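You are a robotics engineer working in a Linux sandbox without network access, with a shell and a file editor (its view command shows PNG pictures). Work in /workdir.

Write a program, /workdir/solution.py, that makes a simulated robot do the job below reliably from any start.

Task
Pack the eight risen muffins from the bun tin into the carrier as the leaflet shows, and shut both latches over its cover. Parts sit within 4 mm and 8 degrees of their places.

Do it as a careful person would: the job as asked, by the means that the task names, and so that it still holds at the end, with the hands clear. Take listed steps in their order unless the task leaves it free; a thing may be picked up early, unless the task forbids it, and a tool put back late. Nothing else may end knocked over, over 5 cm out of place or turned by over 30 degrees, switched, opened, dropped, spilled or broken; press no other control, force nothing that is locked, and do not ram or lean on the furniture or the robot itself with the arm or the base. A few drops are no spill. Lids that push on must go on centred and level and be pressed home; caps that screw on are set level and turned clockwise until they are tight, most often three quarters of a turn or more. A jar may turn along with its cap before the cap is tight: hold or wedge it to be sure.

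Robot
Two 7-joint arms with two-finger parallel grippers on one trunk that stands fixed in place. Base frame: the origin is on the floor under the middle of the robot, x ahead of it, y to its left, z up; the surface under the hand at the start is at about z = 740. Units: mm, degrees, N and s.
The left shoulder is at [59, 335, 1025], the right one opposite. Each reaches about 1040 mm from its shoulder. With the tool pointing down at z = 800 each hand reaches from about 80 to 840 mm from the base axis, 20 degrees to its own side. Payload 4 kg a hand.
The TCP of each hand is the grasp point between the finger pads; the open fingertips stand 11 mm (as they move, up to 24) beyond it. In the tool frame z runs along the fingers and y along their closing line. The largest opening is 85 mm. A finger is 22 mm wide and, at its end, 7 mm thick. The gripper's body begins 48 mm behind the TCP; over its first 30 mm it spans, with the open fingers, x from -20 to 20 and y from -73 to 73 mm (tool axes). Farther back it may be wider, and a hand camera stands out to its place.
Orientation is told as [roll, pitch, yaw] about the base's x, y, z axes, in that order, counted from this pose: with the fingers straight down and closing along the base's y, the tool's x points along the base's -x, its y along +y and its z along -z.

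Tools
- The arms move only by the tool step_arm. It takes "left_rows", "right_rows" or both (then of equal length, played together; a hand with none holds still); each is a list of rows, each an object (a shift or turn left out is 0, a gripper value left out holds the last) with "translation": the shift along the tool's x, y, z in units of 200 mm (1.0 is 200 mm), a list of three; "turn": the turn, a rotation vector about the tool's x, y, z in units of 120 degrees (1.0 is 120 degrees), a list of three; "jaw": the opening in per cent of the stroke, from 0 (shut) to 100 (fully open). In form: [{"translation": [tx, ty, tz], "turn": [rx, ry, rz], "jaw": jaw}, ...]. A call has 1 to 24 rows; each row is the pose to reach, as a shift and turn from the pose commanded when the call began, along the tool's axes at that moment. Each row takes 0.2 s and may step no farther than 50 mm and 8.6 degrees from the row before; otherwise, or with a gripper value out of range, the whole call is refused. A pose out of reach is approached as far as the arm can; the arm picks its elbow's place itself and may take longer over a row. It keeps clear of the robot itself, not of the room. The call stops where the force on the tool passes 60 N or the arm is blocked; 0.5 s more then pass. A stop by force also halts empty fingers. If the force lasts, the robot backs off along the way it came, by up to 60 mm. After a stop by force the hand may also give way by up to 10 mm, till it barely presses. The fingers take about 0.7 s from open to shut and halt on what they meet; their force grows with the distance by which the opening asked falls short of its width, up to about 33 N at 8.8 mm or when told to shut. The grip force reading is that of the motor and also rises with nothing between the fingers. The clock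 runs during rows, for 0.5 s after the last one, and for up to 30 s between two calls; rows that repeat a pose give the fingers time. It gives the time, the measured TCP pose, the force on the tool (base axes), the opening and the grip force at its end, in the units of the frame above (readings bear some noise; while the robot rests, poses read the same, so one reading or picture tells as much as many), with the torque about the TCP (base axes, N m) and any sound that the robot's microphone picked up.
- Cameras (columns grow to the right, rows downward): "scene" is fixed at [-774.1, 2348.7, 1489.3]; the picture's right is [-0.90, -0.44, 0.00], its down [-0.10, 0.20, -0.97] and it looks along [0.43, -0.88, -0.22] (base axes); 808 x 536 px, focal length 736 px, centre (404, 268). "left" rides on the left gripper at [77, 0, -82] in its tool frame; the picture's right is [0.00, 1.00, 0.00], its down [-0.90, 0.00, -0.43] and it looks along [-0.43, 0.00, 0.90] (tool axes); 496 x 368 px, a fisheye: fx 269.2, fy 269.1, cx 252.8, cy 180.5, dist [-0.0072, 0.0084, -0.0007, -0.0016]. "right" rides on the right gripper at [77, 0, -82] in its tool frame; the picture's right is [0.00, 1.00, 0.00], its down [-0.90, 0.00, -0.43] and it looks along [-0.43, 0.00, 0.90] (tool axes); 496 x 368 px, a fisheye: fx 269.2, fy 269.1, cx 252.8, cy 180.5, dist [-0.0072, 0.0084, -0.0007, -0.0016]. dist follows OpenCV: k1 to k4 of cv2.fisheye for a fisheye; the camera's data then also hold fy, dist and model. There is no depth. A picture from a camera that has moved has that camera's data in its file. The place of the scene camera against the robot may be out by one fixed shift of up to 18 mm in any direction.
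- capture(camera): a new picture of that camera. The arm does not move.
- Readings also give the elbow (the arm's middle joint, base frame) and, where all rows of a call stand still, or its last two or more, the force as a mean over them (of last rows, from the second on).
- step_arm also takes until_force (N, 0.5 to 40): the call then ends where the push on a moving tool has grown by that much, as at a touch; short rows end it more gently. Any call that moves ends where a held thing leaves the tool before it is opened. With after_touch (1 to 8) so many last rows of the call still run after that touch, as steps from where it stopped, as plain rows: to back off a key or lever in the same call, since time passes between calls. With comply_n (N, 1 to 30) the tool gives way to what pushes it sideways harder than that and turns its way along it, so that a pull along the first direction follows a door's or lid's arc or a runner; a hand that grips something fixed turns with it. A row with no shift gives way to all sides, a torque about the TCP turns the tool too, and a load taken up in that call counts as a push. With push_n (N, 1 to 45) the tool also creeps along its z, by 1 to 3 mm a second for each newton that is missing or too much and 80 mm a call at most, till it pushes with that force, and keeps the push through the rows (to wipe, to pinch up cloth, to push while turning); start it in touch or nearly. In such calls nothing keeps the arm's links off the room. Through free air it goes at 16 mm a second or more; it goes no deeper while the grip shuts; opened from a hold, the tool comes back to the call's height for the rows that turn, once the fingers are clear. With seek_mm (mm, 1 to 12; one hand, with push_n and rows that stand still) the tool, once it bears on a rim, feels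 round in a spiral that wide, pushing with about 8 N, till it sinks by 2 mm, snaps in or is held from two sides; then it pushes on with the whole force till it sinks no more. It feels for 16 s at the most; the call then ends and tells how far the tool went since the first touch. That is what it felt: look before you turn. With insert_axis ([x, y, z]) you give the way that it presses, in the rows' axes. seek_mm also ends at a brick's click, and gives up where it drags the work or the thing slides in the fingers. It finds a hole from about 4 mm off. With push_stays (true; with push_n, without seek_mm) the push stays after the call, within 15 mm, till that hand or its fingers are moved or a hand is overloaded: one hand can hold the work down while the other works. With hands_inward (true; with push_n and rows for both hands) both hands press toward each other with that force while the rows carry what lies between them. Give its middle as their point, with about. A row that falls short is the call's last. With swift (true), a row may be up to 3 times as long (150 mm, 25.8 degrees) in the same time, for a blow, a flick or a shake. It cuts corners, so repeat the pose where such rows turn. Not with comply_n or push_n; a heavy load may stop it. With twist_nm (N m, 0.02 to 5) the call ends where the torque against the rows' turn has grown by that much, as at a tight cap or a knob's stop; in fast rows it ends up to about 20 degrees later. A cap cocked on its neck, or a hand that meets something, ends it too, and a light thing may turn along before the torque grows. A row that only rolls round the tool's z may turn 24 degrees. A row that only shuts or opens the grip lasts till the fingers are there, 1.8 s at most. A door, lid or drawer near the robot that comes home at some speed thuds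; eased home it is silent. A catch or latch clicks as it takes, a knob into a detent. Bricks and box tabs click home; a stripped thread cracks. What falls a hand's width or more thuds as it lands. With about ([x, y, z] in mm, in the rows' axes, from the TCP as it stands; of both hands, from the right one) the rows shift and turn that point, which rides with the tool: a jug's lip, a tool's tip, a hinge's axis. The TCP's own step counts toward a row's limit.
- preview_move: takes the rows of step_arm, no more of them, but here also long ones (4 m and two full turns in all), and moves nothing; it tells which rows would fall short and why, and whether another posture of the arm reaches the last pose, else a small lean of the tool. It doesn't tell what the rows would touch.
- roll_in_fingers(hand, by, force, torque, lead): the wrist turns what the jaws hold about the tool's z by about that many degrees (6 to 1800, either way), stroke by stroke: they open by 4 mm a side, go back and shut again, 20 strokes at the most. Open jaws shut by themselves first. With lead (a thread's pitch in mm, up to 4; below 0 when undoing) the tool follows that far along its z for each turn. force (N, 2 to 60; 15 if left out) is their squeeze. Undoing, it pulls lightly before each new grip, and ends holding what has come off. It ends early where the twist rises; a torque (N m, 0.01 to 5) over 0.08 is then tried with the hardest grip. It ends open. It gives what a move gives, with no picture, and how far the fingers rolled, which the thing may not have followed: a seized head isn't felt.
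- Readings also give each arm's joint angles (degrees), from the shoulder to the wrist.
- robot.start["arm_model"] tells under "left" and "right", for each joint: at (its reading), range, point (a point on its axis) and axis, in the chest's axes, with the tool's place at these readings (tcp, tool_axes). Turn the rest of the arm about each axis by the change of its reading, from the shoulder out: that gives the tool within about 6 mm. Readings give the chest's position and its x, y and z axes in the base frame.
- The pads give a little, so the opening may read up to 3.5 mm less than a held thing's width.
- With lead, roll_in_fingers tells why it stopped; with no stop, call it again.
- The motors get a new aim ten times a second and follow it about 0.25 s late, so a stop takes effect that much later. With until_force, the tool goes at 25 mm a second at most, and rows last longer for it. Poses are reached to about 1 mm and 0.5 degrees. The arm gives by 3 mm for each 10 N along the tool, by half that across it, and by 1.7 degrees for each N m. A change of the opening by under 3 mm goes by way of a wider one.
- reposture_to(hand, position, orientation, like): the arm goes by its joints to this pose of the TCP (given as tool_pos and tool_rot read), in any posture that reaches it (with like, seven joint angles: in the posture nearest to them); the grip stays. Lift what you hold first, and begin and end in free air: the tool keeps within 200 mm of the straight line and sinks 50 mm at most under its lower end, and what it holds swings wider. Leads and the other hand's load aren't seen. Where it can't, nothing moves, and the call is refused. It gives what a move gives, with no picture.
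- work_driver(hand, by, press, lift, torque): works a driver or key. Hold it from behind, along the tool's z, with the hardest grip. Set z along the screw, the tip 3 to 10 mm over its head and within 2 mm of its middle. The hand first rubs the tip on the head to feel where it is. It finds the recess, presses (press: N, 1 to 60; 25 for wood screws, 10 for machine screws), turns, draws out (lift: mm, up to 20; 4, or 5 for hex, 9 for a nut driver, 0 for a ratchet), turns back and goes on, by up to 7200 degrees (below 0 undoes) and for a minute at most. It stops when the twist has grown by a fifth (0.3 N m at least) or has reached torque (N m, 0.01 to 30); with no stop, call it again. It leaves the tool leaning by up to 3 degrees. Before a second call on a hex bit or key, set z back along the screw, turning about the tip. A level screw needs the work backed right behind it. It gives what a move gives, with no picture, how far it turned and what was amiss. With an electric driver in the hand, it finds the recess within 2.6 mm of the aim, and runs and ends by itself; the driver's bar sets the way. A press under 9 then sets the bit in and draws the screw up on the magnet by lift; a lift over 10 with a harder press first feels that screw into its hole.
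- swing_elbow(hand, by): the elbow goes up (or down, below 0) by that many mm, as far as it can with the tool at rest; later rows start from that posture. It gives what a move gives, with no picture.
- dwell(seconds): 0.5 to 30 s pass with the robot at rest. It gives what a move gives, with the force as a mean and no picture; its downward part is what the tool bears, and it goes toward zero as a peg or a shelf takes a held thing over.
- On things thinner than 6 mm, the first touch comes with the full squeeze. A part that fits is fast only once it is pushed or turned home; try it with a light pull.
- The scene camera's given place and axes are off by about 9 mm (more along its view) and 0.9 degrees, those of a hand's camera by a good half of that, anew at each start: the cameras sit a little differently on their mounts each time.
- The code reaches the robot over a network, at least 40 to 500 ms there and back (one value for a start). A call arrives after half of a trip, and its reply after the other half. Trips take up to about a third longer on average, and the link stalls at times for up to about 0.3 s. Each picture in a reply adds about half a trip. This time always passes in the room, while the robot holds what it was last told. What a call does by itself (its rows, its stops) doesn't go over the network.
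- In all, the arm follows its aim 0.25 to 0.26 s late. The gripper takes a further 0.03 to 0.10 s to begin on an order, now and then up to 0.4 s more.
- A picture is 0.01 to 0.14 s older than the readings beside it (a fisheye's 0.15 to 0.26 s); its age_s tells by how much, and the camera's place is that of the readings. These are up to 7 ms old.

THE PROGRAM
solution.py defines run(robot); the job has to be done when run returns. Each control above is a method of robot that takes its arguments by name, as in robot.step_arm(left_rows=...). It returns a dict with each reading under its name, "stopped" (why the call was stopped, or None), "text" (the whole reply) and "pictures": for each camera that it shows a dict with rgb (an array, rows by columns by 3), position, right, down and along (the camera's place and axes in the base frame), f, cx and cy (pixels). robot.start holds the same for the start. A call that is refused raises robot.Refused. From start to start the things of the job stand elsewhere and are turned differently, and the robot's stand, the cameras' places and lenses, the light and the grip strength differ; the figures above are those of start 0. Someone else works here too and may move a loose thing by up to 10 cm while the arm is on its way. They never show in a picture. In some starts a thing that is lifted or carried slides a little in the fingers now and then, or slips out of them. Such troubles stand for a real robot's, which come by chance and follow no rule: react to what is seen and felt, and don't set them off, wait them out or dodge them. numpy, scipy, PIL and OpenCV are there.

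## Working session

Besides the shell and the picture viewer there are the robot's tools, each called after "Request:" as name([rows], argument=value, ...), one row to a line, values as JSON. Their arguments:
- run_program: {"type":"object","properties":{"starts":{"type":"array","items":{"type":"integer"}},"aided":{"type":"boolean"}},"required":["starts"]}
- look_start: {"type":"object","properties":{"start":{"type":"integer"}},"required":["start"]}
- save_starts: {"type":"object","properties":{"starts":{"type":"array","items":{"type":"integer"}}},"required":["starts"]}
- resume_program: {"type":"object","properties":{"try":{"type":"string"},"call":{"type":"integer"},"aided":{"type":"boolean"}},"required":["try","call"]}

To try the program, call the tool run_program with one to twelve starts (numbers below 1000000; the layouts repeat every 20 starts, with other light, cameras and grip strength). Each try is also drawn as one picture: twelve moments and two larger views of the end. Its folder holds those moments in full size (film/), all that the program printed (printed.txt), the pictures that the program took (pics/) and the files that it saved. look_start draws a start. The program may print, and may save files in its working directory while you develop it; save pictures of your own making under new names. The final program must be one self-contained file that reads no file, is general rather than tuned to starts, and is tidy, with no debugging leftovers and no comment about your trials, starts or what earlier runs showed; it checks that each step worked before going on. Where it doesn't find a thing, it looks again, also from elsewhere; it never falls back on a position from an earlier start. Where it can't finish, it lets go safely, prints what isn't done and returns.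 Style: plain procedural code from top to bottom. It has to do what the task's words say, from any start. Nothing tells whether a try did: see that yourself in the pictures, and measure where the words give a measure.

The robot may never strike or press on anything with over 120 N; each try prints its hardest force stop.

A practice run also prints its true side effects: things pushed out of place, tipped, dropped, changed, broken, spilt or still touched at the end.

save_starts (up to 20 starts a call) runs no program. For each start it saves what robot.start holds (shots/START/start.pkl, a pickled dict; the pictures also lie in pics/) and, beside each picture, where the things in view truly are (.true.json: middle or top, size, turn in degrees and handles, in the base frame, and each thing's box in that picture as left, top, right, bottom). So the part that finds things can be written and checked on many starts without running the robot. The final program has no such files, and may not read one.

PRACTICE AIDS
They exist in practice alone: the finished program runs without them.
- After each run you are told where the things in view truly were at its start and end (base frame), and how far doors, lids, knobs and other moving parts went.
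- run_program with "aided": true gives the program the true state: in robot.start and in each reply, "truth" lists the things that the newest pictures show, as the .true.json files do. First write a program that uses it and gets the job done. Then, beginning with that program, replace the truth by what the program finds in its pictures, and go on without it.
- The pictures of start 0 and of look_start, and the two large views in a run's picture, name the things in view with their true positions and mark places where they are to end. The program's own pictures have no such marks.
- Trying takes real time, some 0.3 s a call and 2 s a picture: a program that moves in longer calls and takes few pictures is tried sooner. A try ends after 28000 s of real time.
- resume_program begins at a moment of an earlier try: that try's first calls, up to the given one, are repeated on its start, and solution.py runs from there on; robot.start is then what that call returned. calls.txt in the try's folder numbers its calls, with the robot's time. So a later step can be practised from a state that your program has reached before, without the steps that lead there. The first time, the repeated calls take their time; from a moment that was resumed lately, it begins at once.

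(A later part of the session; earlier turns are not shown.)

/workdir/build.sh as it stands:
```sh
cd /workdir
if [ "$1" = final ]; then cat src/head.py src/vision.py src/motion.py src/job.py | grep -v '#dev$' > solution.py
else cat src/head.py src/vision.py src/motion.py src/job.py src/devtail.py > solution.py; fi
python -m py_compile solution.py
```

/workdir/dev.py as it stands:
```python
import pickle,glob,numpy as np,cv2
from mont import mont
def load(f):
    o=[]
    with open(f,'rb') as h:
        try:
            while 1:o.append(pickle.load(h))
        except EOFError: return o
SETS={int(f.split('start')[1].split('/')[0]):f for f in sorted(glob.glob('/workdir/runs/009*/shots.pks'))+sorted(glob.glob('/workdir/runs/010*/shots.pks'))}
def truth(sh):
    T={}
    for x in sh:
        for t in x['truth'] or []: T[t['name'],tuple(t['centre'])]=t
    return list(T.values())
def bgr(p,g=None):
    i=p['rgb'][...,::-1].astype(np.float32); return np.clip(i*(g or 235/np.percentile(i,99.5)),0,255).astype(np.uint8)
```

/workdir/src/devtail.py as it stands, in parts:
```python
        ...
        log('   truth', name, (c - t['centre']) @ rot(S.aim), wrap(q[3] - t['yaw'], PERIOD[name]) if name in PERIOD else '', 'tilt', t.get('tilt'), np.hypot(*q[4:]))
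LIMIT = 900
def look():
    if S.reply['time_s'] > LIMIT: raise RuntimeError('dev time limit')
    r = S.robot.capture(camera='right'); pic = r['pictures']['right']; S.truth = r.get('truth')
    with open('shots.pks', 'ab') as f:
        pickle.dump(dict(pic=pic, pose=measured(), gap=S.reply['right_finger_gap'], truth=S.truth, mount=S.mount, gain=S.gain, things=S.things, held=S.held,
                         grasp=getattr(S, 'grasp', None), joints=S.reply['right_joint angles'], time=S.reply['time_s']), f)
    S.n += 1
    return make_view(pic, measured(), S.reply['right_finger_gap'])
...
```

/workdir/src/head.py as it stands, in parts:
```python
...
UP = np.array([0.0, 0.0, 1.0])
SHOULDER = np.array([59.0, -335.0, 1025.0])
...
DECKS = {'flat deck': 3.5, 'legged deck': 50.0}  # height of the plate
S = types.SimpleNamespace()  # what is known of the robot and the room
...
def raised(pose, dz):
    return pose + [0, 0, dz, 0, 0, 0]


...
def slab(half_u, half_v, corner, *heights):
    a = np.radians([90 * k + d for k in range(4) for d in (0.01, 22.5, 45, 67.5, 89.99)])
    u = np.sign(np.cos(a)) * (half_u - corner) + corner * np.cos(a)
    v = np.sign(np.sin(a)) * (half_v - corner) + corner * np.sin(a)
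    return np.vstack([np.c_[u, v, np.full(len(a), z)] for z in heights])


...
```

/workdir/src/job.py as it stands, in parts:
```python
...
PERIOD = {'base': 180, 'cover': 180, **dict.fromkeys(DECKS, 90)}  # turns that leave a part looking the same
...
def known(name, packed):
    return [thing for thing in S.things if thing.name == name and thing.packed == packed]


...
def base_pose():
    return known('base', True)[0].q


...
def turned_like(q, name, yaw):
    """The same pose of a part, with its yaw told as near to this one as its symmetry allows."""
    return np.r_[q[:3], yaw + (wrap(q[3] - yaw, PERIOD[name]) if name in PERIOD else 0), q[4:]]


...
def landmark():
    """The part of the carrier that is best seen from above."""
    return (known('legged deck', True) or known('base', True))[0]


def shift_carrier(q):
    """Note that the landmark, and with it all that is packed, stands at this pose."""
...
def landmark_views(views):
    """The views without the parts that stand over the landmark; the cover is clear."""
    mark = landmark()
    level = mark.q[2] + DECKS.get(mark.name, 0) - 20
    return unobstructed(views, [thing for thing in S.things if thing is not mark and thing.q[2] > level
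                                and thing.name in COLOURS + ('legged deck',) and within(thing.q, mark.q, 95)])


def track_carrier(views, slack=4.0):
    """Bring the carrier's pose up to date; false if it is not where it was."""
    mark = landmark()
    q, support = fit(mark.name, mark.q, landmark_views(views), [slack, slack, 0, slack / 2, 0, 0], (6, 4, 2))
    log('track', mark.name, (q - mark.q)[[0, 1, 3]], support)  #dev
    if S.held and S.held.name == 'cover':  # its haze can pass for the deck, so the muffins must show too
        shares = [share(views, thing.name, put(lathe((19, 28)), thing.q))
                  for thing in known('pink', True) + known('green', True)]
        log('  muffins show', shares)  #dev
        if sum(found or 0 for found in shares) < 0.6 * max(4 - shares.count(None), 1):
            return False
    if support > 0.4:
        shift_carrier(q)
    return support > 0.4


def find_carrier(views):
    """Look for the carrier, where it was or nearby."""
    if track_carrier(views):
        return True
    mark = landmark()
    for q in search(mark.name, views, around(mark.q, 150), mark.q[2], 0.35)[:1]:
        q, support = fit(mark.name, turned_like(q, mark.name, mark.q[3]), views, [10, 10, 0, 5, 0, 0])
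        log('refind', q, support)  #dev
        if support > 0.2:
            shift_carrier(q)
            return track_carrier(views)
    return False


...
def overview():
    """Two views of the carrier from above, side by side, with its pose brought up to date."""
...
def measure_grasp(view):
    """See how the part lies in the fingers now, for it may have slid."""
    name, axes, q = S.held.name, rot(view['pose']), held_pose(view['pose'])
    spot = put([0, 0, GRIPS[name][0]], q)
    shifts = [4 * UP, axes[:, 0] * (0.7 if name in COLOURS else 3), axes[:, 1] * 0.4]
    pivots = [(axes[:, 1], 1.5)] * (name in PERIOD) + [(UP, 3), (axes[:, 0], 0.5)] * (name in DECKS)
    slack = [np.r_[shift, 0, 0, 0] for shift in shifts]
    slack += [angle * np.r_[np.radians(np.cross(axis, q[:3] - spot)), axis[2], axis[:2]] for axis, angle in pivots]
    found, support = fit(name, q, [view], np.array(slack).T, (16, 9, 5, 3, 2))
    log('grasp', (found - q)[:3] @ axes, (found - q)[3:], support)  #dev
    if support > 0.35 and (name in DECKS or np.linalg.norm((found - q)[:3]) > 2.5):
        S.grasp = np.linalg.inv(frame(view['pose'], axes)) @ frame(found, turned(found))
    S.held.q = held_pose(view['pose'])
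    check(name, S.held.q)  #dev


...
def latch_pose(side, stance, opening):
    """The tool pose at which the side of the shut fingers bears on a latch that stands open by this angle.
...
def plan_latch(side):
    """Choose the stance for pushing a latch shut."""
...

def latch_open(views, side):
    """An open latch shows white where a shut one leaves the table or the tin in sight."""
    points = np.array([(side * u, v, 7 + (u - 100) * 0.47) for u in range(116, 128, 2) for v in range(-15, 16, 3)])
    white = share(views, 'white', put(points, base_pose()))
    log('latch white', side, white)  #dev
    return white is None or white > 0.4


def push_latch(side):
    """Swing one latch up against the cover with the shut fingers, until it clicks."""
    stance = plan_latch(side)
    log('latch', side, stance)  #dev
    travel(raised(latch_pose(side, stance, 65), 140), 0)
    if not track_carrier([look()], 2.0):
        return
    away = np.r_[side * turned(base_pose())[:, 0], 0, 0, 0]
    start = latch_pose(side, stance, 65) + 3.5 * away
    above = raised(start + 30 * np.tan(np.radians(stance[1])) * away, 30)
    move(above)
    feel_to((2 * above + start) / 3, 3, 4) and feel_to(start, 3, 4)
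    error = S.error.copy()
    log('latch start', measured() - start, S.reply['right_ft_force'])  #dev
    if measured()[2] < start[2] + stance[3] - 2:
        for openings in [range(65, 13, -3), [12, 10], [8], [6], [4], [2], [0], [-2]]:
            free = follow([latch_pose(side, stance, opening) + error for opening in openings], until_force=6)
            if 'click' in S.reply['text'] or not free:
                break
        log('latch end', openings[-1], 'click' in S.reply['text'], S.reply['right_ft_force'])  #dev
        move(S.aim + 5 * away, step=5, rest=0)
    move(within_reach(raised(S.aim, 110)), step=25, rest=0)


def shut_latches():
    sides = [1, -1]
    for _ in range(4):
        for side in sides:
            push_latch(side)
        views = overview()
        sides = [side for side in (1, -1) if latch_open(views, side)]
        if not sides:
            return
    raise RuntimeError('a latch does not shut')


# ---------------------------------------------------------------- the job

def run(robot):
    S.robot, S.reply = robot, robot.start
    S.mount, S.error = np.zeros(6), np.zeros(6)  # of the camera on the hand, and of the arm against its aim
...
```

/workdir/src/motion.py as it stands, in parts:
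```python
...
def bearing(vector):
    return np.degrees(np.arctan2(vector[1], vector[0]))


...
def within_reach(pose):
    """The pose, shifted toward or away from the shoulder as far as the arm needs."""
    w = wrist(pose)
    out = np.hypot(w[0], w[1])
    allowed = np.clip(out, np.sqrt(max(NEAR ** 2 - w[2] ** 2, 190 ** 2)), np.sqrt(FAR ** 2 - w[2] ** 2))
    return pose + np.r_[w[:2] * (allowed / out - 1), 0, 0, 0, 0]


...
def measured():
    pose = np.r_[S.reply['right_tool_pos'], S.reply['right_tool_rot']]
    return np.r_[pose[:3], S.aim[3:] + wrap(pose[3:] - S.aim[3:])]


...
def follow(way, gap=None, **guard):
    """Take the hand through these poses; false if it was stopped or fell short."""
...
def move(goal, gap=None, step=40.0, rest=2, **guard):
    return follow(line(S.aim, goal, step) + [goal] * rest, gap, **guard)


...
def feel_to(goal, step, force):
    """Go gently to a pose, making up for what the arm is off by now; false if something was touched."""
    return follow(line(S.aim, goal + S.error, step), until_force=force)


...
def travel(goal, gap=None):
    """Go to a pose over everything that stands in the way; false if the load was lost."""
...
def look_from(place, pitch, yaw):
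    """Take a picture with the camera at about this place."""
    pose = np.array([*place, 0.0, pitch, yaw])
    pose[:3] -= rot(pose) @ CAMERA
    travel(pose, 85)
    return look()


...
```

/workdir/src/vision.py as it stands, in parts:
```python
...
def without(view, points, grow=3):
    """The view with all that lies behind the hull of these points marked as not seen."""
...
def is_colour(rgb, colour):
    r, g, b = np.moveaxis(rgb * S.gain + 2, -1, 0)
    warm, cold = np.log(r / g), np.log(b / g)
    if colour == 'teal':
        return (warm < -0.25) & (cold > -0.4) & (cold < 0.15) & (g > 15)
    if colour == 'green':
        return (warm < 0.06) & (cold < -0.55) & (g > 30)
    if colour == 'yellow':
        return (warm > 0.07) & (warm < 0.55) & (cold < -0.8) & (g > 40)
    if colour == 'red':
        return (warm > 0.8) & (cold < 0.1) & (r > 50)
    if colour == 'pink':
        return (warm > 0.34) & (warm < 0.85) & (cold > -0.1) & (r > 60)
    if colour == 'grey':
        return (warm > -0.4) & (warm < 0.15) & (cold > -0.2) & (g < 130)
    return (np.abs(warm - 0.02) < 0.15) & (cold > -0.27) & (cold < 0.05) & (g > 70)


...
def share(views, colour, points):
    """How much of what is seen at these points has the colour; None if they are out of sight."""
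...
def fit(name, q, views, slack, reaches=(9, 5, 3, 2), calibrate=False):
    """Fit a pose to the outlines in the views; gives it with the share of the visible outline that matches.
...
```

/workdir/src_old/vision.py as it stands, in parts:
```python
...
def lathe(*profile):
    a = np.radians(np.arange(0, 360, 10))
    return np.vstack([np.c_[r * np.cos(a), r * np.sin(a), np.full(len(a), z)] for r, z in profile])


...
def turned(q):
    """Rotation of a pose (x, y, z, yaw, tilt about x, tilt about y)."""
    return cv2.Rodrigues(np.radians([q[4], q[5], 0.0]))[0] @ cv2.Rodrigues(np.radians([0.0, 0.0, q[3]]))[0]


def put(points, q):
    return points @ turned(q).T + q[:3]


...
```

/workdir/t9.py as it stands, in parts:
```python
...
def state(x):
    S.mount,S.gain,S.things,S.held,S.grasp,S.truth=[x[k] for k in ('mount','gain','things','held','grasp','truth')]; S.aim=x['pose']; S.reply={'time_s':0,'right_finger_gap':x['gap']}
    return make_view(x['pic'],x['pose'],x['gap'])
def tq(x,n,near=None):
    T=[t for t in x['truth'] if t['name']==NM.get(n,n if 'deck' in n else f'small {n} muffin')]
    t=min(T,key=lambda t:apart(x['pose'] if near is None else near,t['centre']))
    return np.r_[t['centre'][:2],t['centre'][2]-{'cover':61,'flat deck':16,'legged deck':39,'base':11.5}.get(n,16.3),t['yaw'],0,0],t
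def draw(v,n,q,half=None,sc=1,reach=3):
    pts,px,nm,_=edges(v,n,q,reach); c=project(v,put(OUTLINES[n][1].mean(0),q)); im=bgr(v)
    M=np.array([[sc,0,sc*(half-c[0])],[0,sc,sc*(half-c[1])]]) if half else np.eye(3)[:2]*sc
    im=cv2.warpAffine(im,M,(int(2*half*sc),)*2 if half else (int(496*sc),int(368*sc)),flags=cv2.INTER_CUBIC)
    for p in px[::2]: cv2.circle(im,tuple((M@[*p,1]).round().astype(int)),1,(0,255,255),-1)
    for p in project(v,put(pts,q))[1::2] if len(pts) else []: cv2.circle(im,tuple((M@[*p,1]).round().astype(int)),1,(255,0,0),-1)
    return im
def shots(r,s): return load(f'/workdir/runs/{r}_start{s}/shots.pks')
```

View /workdir/v/a.png

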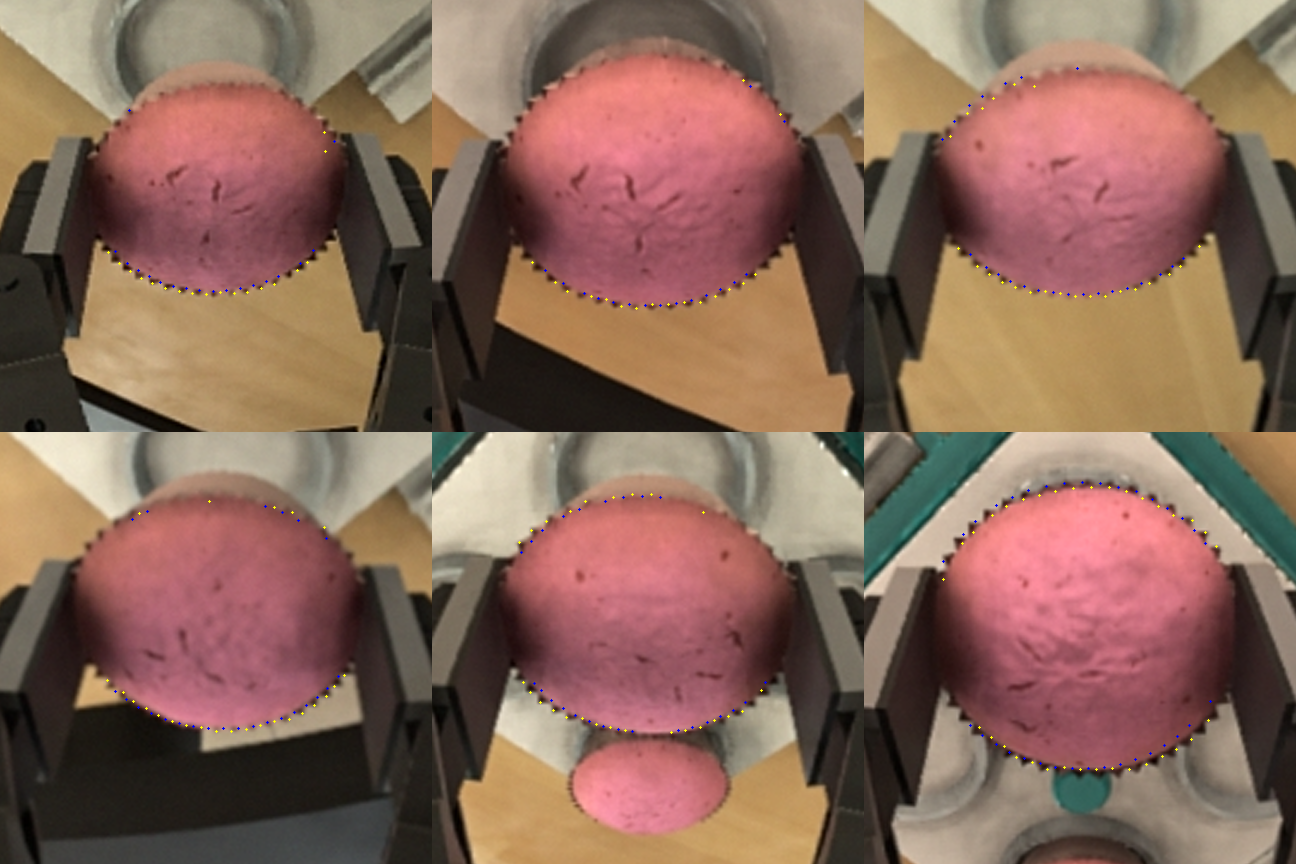

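```bash
cd /workdir && python - <<'E'
p='src/vision.py'; s=open(p).read()
def rep(a,b):
    global s
    assert s.count(a)==1,(s.count(a),a)
    s=s.replace(a,b)
def between(a,b,new):
    global s
    i=s.index(a); j=s.index(b,i); s=s[:i]+new+s[j:]
rep("(warm < 0.85) & (cold > -0.1) & (r > 60)","(warm < 0.85) & (cold > np.clip(0.35 - warm, -0.27, -0.1)) & (r > 60)")
open(p,'w').write(s)
p='src/job.py'; s=open(p).read()
between("def track_carrier(","def find_carrier(",'''def muffins_show(view):
    """Whether the upper muffins are seen where they should be; their colours show well through the cover."""
    shares = [share([view], thing.name, put(lathe((19, 28)), thing.q))
              for thing in known('pink', True) + known('green', True)]
    log('  muffins show', np.array(shares, float).round(2).tolist())  #dev
    return sum(found or 0 for found in shares) > 0.5 * max(len(shares) - shares.count(None), 1)


def track_carrier(views, slack=4.0):
    """Bring the carrier's pose up to date; false if it is not where it was."""
    mark = landmark()
    if S.held and S.held.name == 'cover' and not any(muffins_show(view) for view in views):
        return False
    q, support = fit(mark.name, mark.q, landmark_views(views), [slack, slack, 0, slack / 2, 0, 0], (6, 4, 2))
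    log('track', mark.name, (q - mark.q)[[0, 1, 3]], support)  #dev
    if support > 0.4:
        shift_carrier(q)
    return support > 0.4


''')
between("def latch_open(","# ---------------------------------------------------------------- the job",'''def push_latch(side):
    """Swing one latch up against the cover with the shut fingers; true if it clicked."""
    overview()
    stance = plan_latch(side)
    log('latch', side, np.round(stance))  #dev
    away = np.r_[side * turned(base_pose())[:, 0], 0, 0, 0]
    start = latch_pose(side, stance, 65) + 3.5 * away
    above = raised(start + 30 * np.tan(np.radians(stance[1])) * away, 30)
    travel(raised(above, 110), 0)
    if not muffins_show(look()):
        return False
    clicked = False
    if move(above, until_force=6) and feel_to((2 * above + start) / 3, 3, 4):
        feel_to(start, 3, 4)
    log('latch start', measured() - start, S.reply['right_ft_force'])  #dev
    if measured()[2] < start[2] + stance[3] - 2:
        for openings in [range(65, 13, -3), [12, 10], [8], [6], [4], [2], [0], [-2]]:
            free = follow([latch_pose(side, stance, opening) + S.error for opening in openings], until_force=6)
            clicked = 'click' in S.reply['text']
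            if clicked or not free:
                break
        log('latch end', openings[-1], clicked, S.reply['right_ft_force'])  #dev
        move(S.aim + 5 * away, step=5, rest=0)
    move(within_reach(raised(S.aim, 110)), step=25, rest=0)
    return clicked


def latch_is_open(side):
    """Seen from above, an open latch shows white where a shut one leaves the table or the tin in sight."""
    q = base_pose()
    view = look_from(put([side * 125, 0, 280], q), 12, bearing(q[:3] - SHOULDER) - 180)
    points = np.array([(side * u, v, 7 + (u - 100) * 0.47) for u in range(116, 128, 2) for v in range(-15, 16, 3)])
    white = share([view], 'white', put(points, q))
    log('latch white', side, white)  #dev
    return white is None or white > 0.6


def shut_latches():
    sides = [1, -1]
    for _ in range(4):
        clicked = [side for side in sides if push_latch(side)]
        sides = [side for side in (1, -1) if (side in sides and side not in clicked) or latch_is_open(side)]
        if not sides:
            return
    raise RuntimeError('a latch does not shut')


''')
rep("pivots = [(axes[:, 1], 1.5)] * (name in PERIOD) + [(UP, 3), (axes[:, 0], 0.5)] * (name in DECKS)","pivots = [(axes[:, 1], 1.5), (UP, 3), (axes[:, 0], 0.5)] if name in DECKS else []")
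open(p,'w').write(s)
E
sh build.sh; cat > t11.py <<'E'
exec(open('t9.py').read())
import re
log=print
for st in (2,3,5,9,11,12):
    X=shots('015',st)
    for i in sorted(set(int(k) for k in re.findall(r'#(\d+) latch start',open(f'runs/015_start{st}/log.txt').read())))[:2]:
        v=state(X[i]); print(st,i,end=' '); muffins_show(v)
for st in (2,3,5,9,11,12):
    X=shots('015',st); o=[]
    for i,x in enumerate(X):
        if x['held'] and x['held'].name in ('pink','cover'):
            v=state(x); log=lambda *a:o.append(a) if a[0]=='grasp' else None; measure_grasp(v)
    print(st,' '.join('%.1f/%.1f/%.2f'%(a[1][0],a[1][2],a[3]) for a in o))
E
python t11.py
```

```text
2 64   muffins show [nan, nan, nan, nan]
2 65   muffins show [nan, nan, nan, nan]
3 64   muffins show [nan, nan, nan, nan]
3 65   muffins show [nan, nan, nan, nan]
5 64   muffins show [nan, nan, nan, nan]
5 65   muffins show [nan, nan, nan, nan]
9 64   muffins show [nan, nan, nan, nan]
9 65   muffins show [nan, nan, nan, nan]
11 74   muffins show [nan, nan, nan, nan]
11 75   muffins show [nan, nan, nan, nan]
12 64   muffins show [nan, nan, nan, nan]
12 65   muffins show [nan, nan, nan, nan]
2 0.0/-0.4/0.78 0.0/-0.4/0.82 -0.0/0.1/0.78 0.0/-0.1/0.68 0.1/-0.1/0.97 0.4/-0.6/0.97
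3 0.0/-0.8/0.83 0.0/-1.1/0.78 -0.1/1.5/0.68 0.0/0.7/0.82 -0.2/0.2/0.96 0.6/-0.7/0.93
5 0.0/-0.6/0.61 -0.0/-0.8/0.69 0.0/-0.1/0.69 -0.1/0.3/0.81 0.2/-0.5/0.72 -0.2/-0.8/0.58
9 -0.0/1.1/0.57 0.0/-0.1/0.75 0.0/-0.2/0.68 -0.0/-0.6/0.68 0.3/-0.5/0.94 0.4/-0.6/0.95
11 -0.0/-0.5/0.55 -0.0/-0.9/0.67 0.4/-1.6/0.56 0.4/-1.2/0.82 0.8/-0.8/0.89 0.2/0.2/0.84
12 0.0/0.8/0.63 -0.0/-1.0/0.63 -0.4/1.6/0.75 -0.3/1.4/0.87 0.5/-1.5/0.95 0.9/-1.7/0.91
```

```bash
cd /workdir && cat > t11.py <<'E'
exec(open('t9.py').read())
import re
ims=[]
for st in (2,3,5,9,11,12):
    X=shots('015',st)
    for i in sorted(set(int(k) for k in re.findall(r'#(\d+) latch start',open(f'runs/015_start{st}/log.txt').read())))[:2]:
        v=state(X[i]); b=base_pose(); w=without(v,put(slab(94,94,10,18,106),b),0)
        q,s=fit('base',b,[w],[3,3,0,1,0,0],(6,4,2)); t=tq(X[i],'base')[0]; t=turned_like(t,'base',b[3])
        print(st,i,((b-t)[:3]@turned(b))[:2],((q-t)[:3]@turned(b))[:2],(q-t)[3].round(1),round(s,2))
        if st in (2,9,12): im=draw(w,'base',q,None,1); m=w['seen']<0.5; im[m]=im[m]*0.6; ims.append(im)
cv2.imwrite('v/a.png',np.vstack([np.hstack(ims[0::2]),np.hstack(ims[1::2])]))
E
python t11.py
```

```text
2 64 [ 0.2 -0.8] [-0.   1.3] -0.6 0.66
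2 65 [1.8 1.1] [ 1.6 -0.4] -0.6 0.71
3 64 [ 0.6 -0.1] [-0.7 -0.8] -0.1 0.7
3 65 [ 1.8 -0.7] [1.3 0.4] 0.1 0.43
5 64 [0.1 1. ] [-1.3  1.3] -0.1 0.72
5 65 [3.4 1.4] [ 1.2 -1.2] -0.0 0.75
9 64 [0.6 0.3] [-1.3  0.7] 0.5 0.8
9 65 [ 0.4 -0. ] [0.5 0. ] 0.4 0.5
11 74 [-0.7  0. ] [-1.3 -0.4] 0.4 0.86
11 75 [ 1.8 -1. ] [0.8 0.5] 0.8 0.33
12 64 [ 1.1 -0.3] [-1.9 -0. ] 0.3 0.75
12 65 [2.8 0.6] [0.5 0.9] 0.0 0.66
```

View /workdir/v/a.png

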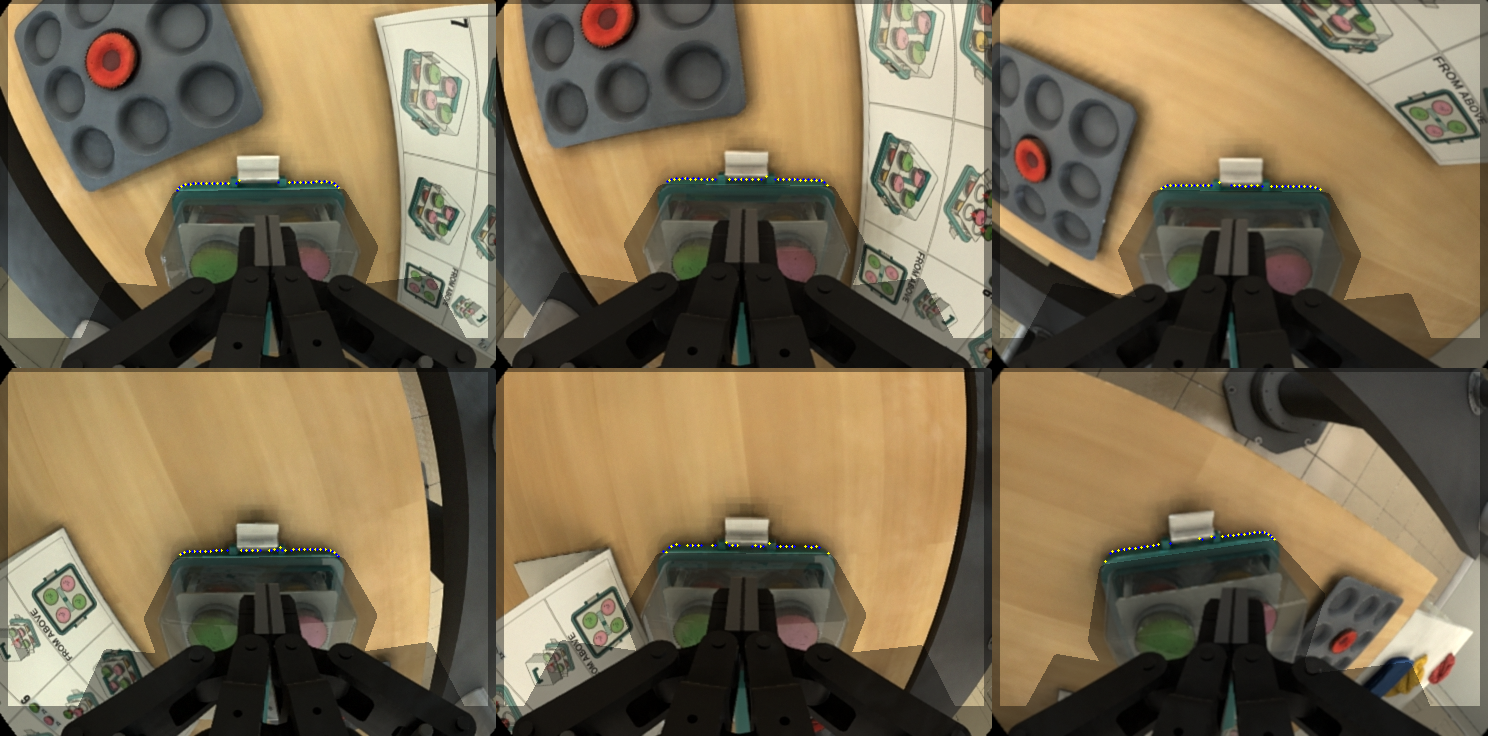

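```bash
cd /workdir && python - <<'E'
p='src/job.py'; s=open(p).read()
def rep(a,b):
    global s
    assert s.count(a)==1,(s.count(a),a)
    s=s.replace(a,b)
def between(a,b,new):
    global s
    i=s.index(a); j=s.index(b,i); s=s[:i]+new+s[j:]
rep('''def push_latch(side):
''','''def seen_open(view, side):
    """An open latch shows white where a shut one leaves the table or the tin in sight."""
    points = np.array([(side * u, v, 7 + (u - 100) * 0.47) for u in range(116, 128, 2) for v in range(-15, 16, 3)])
    white = share([view], 'white', put(points, base_pose()))
    log('latch white', side, white)  #dev
    return white is None or white > 0.55


def push_latch(side, untouched):
''')
rep("    if not muffins_show(look()):\n        return False\n","    if untouched and not seen_open(look(), side):  # the carrier has been moved\n        return False\n")
between("def latch_is_open(","# ---------------------------------------------------------------- the job",'''def look_at_latch(side):
    q = base_pose()
    return look_from(put([side * 125, 0, 280], q), 12, bearing(q[:3] - SHOULDER) - 180)


def shut_latches():
    """Push each latch until it has clicked and is no longer seen open."""
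    sides = {1, -1}
    for attempt in range(4):
        sides = {side for side in sides if not push_latch(side, attempt == 0)}
        sides |= {side for side in {1, -1} - sides if seen_open(look_at_latch(side), side)}
        if not sides:
            return
    raise RuntimeError('a latch does not shut')


''')
open(p,'w').write(s)
E
sed -i 's/^LIMIT = 900/LIMIT = 1100/' src/devtail.py; sh build.sh
```

```text
(no output)
```

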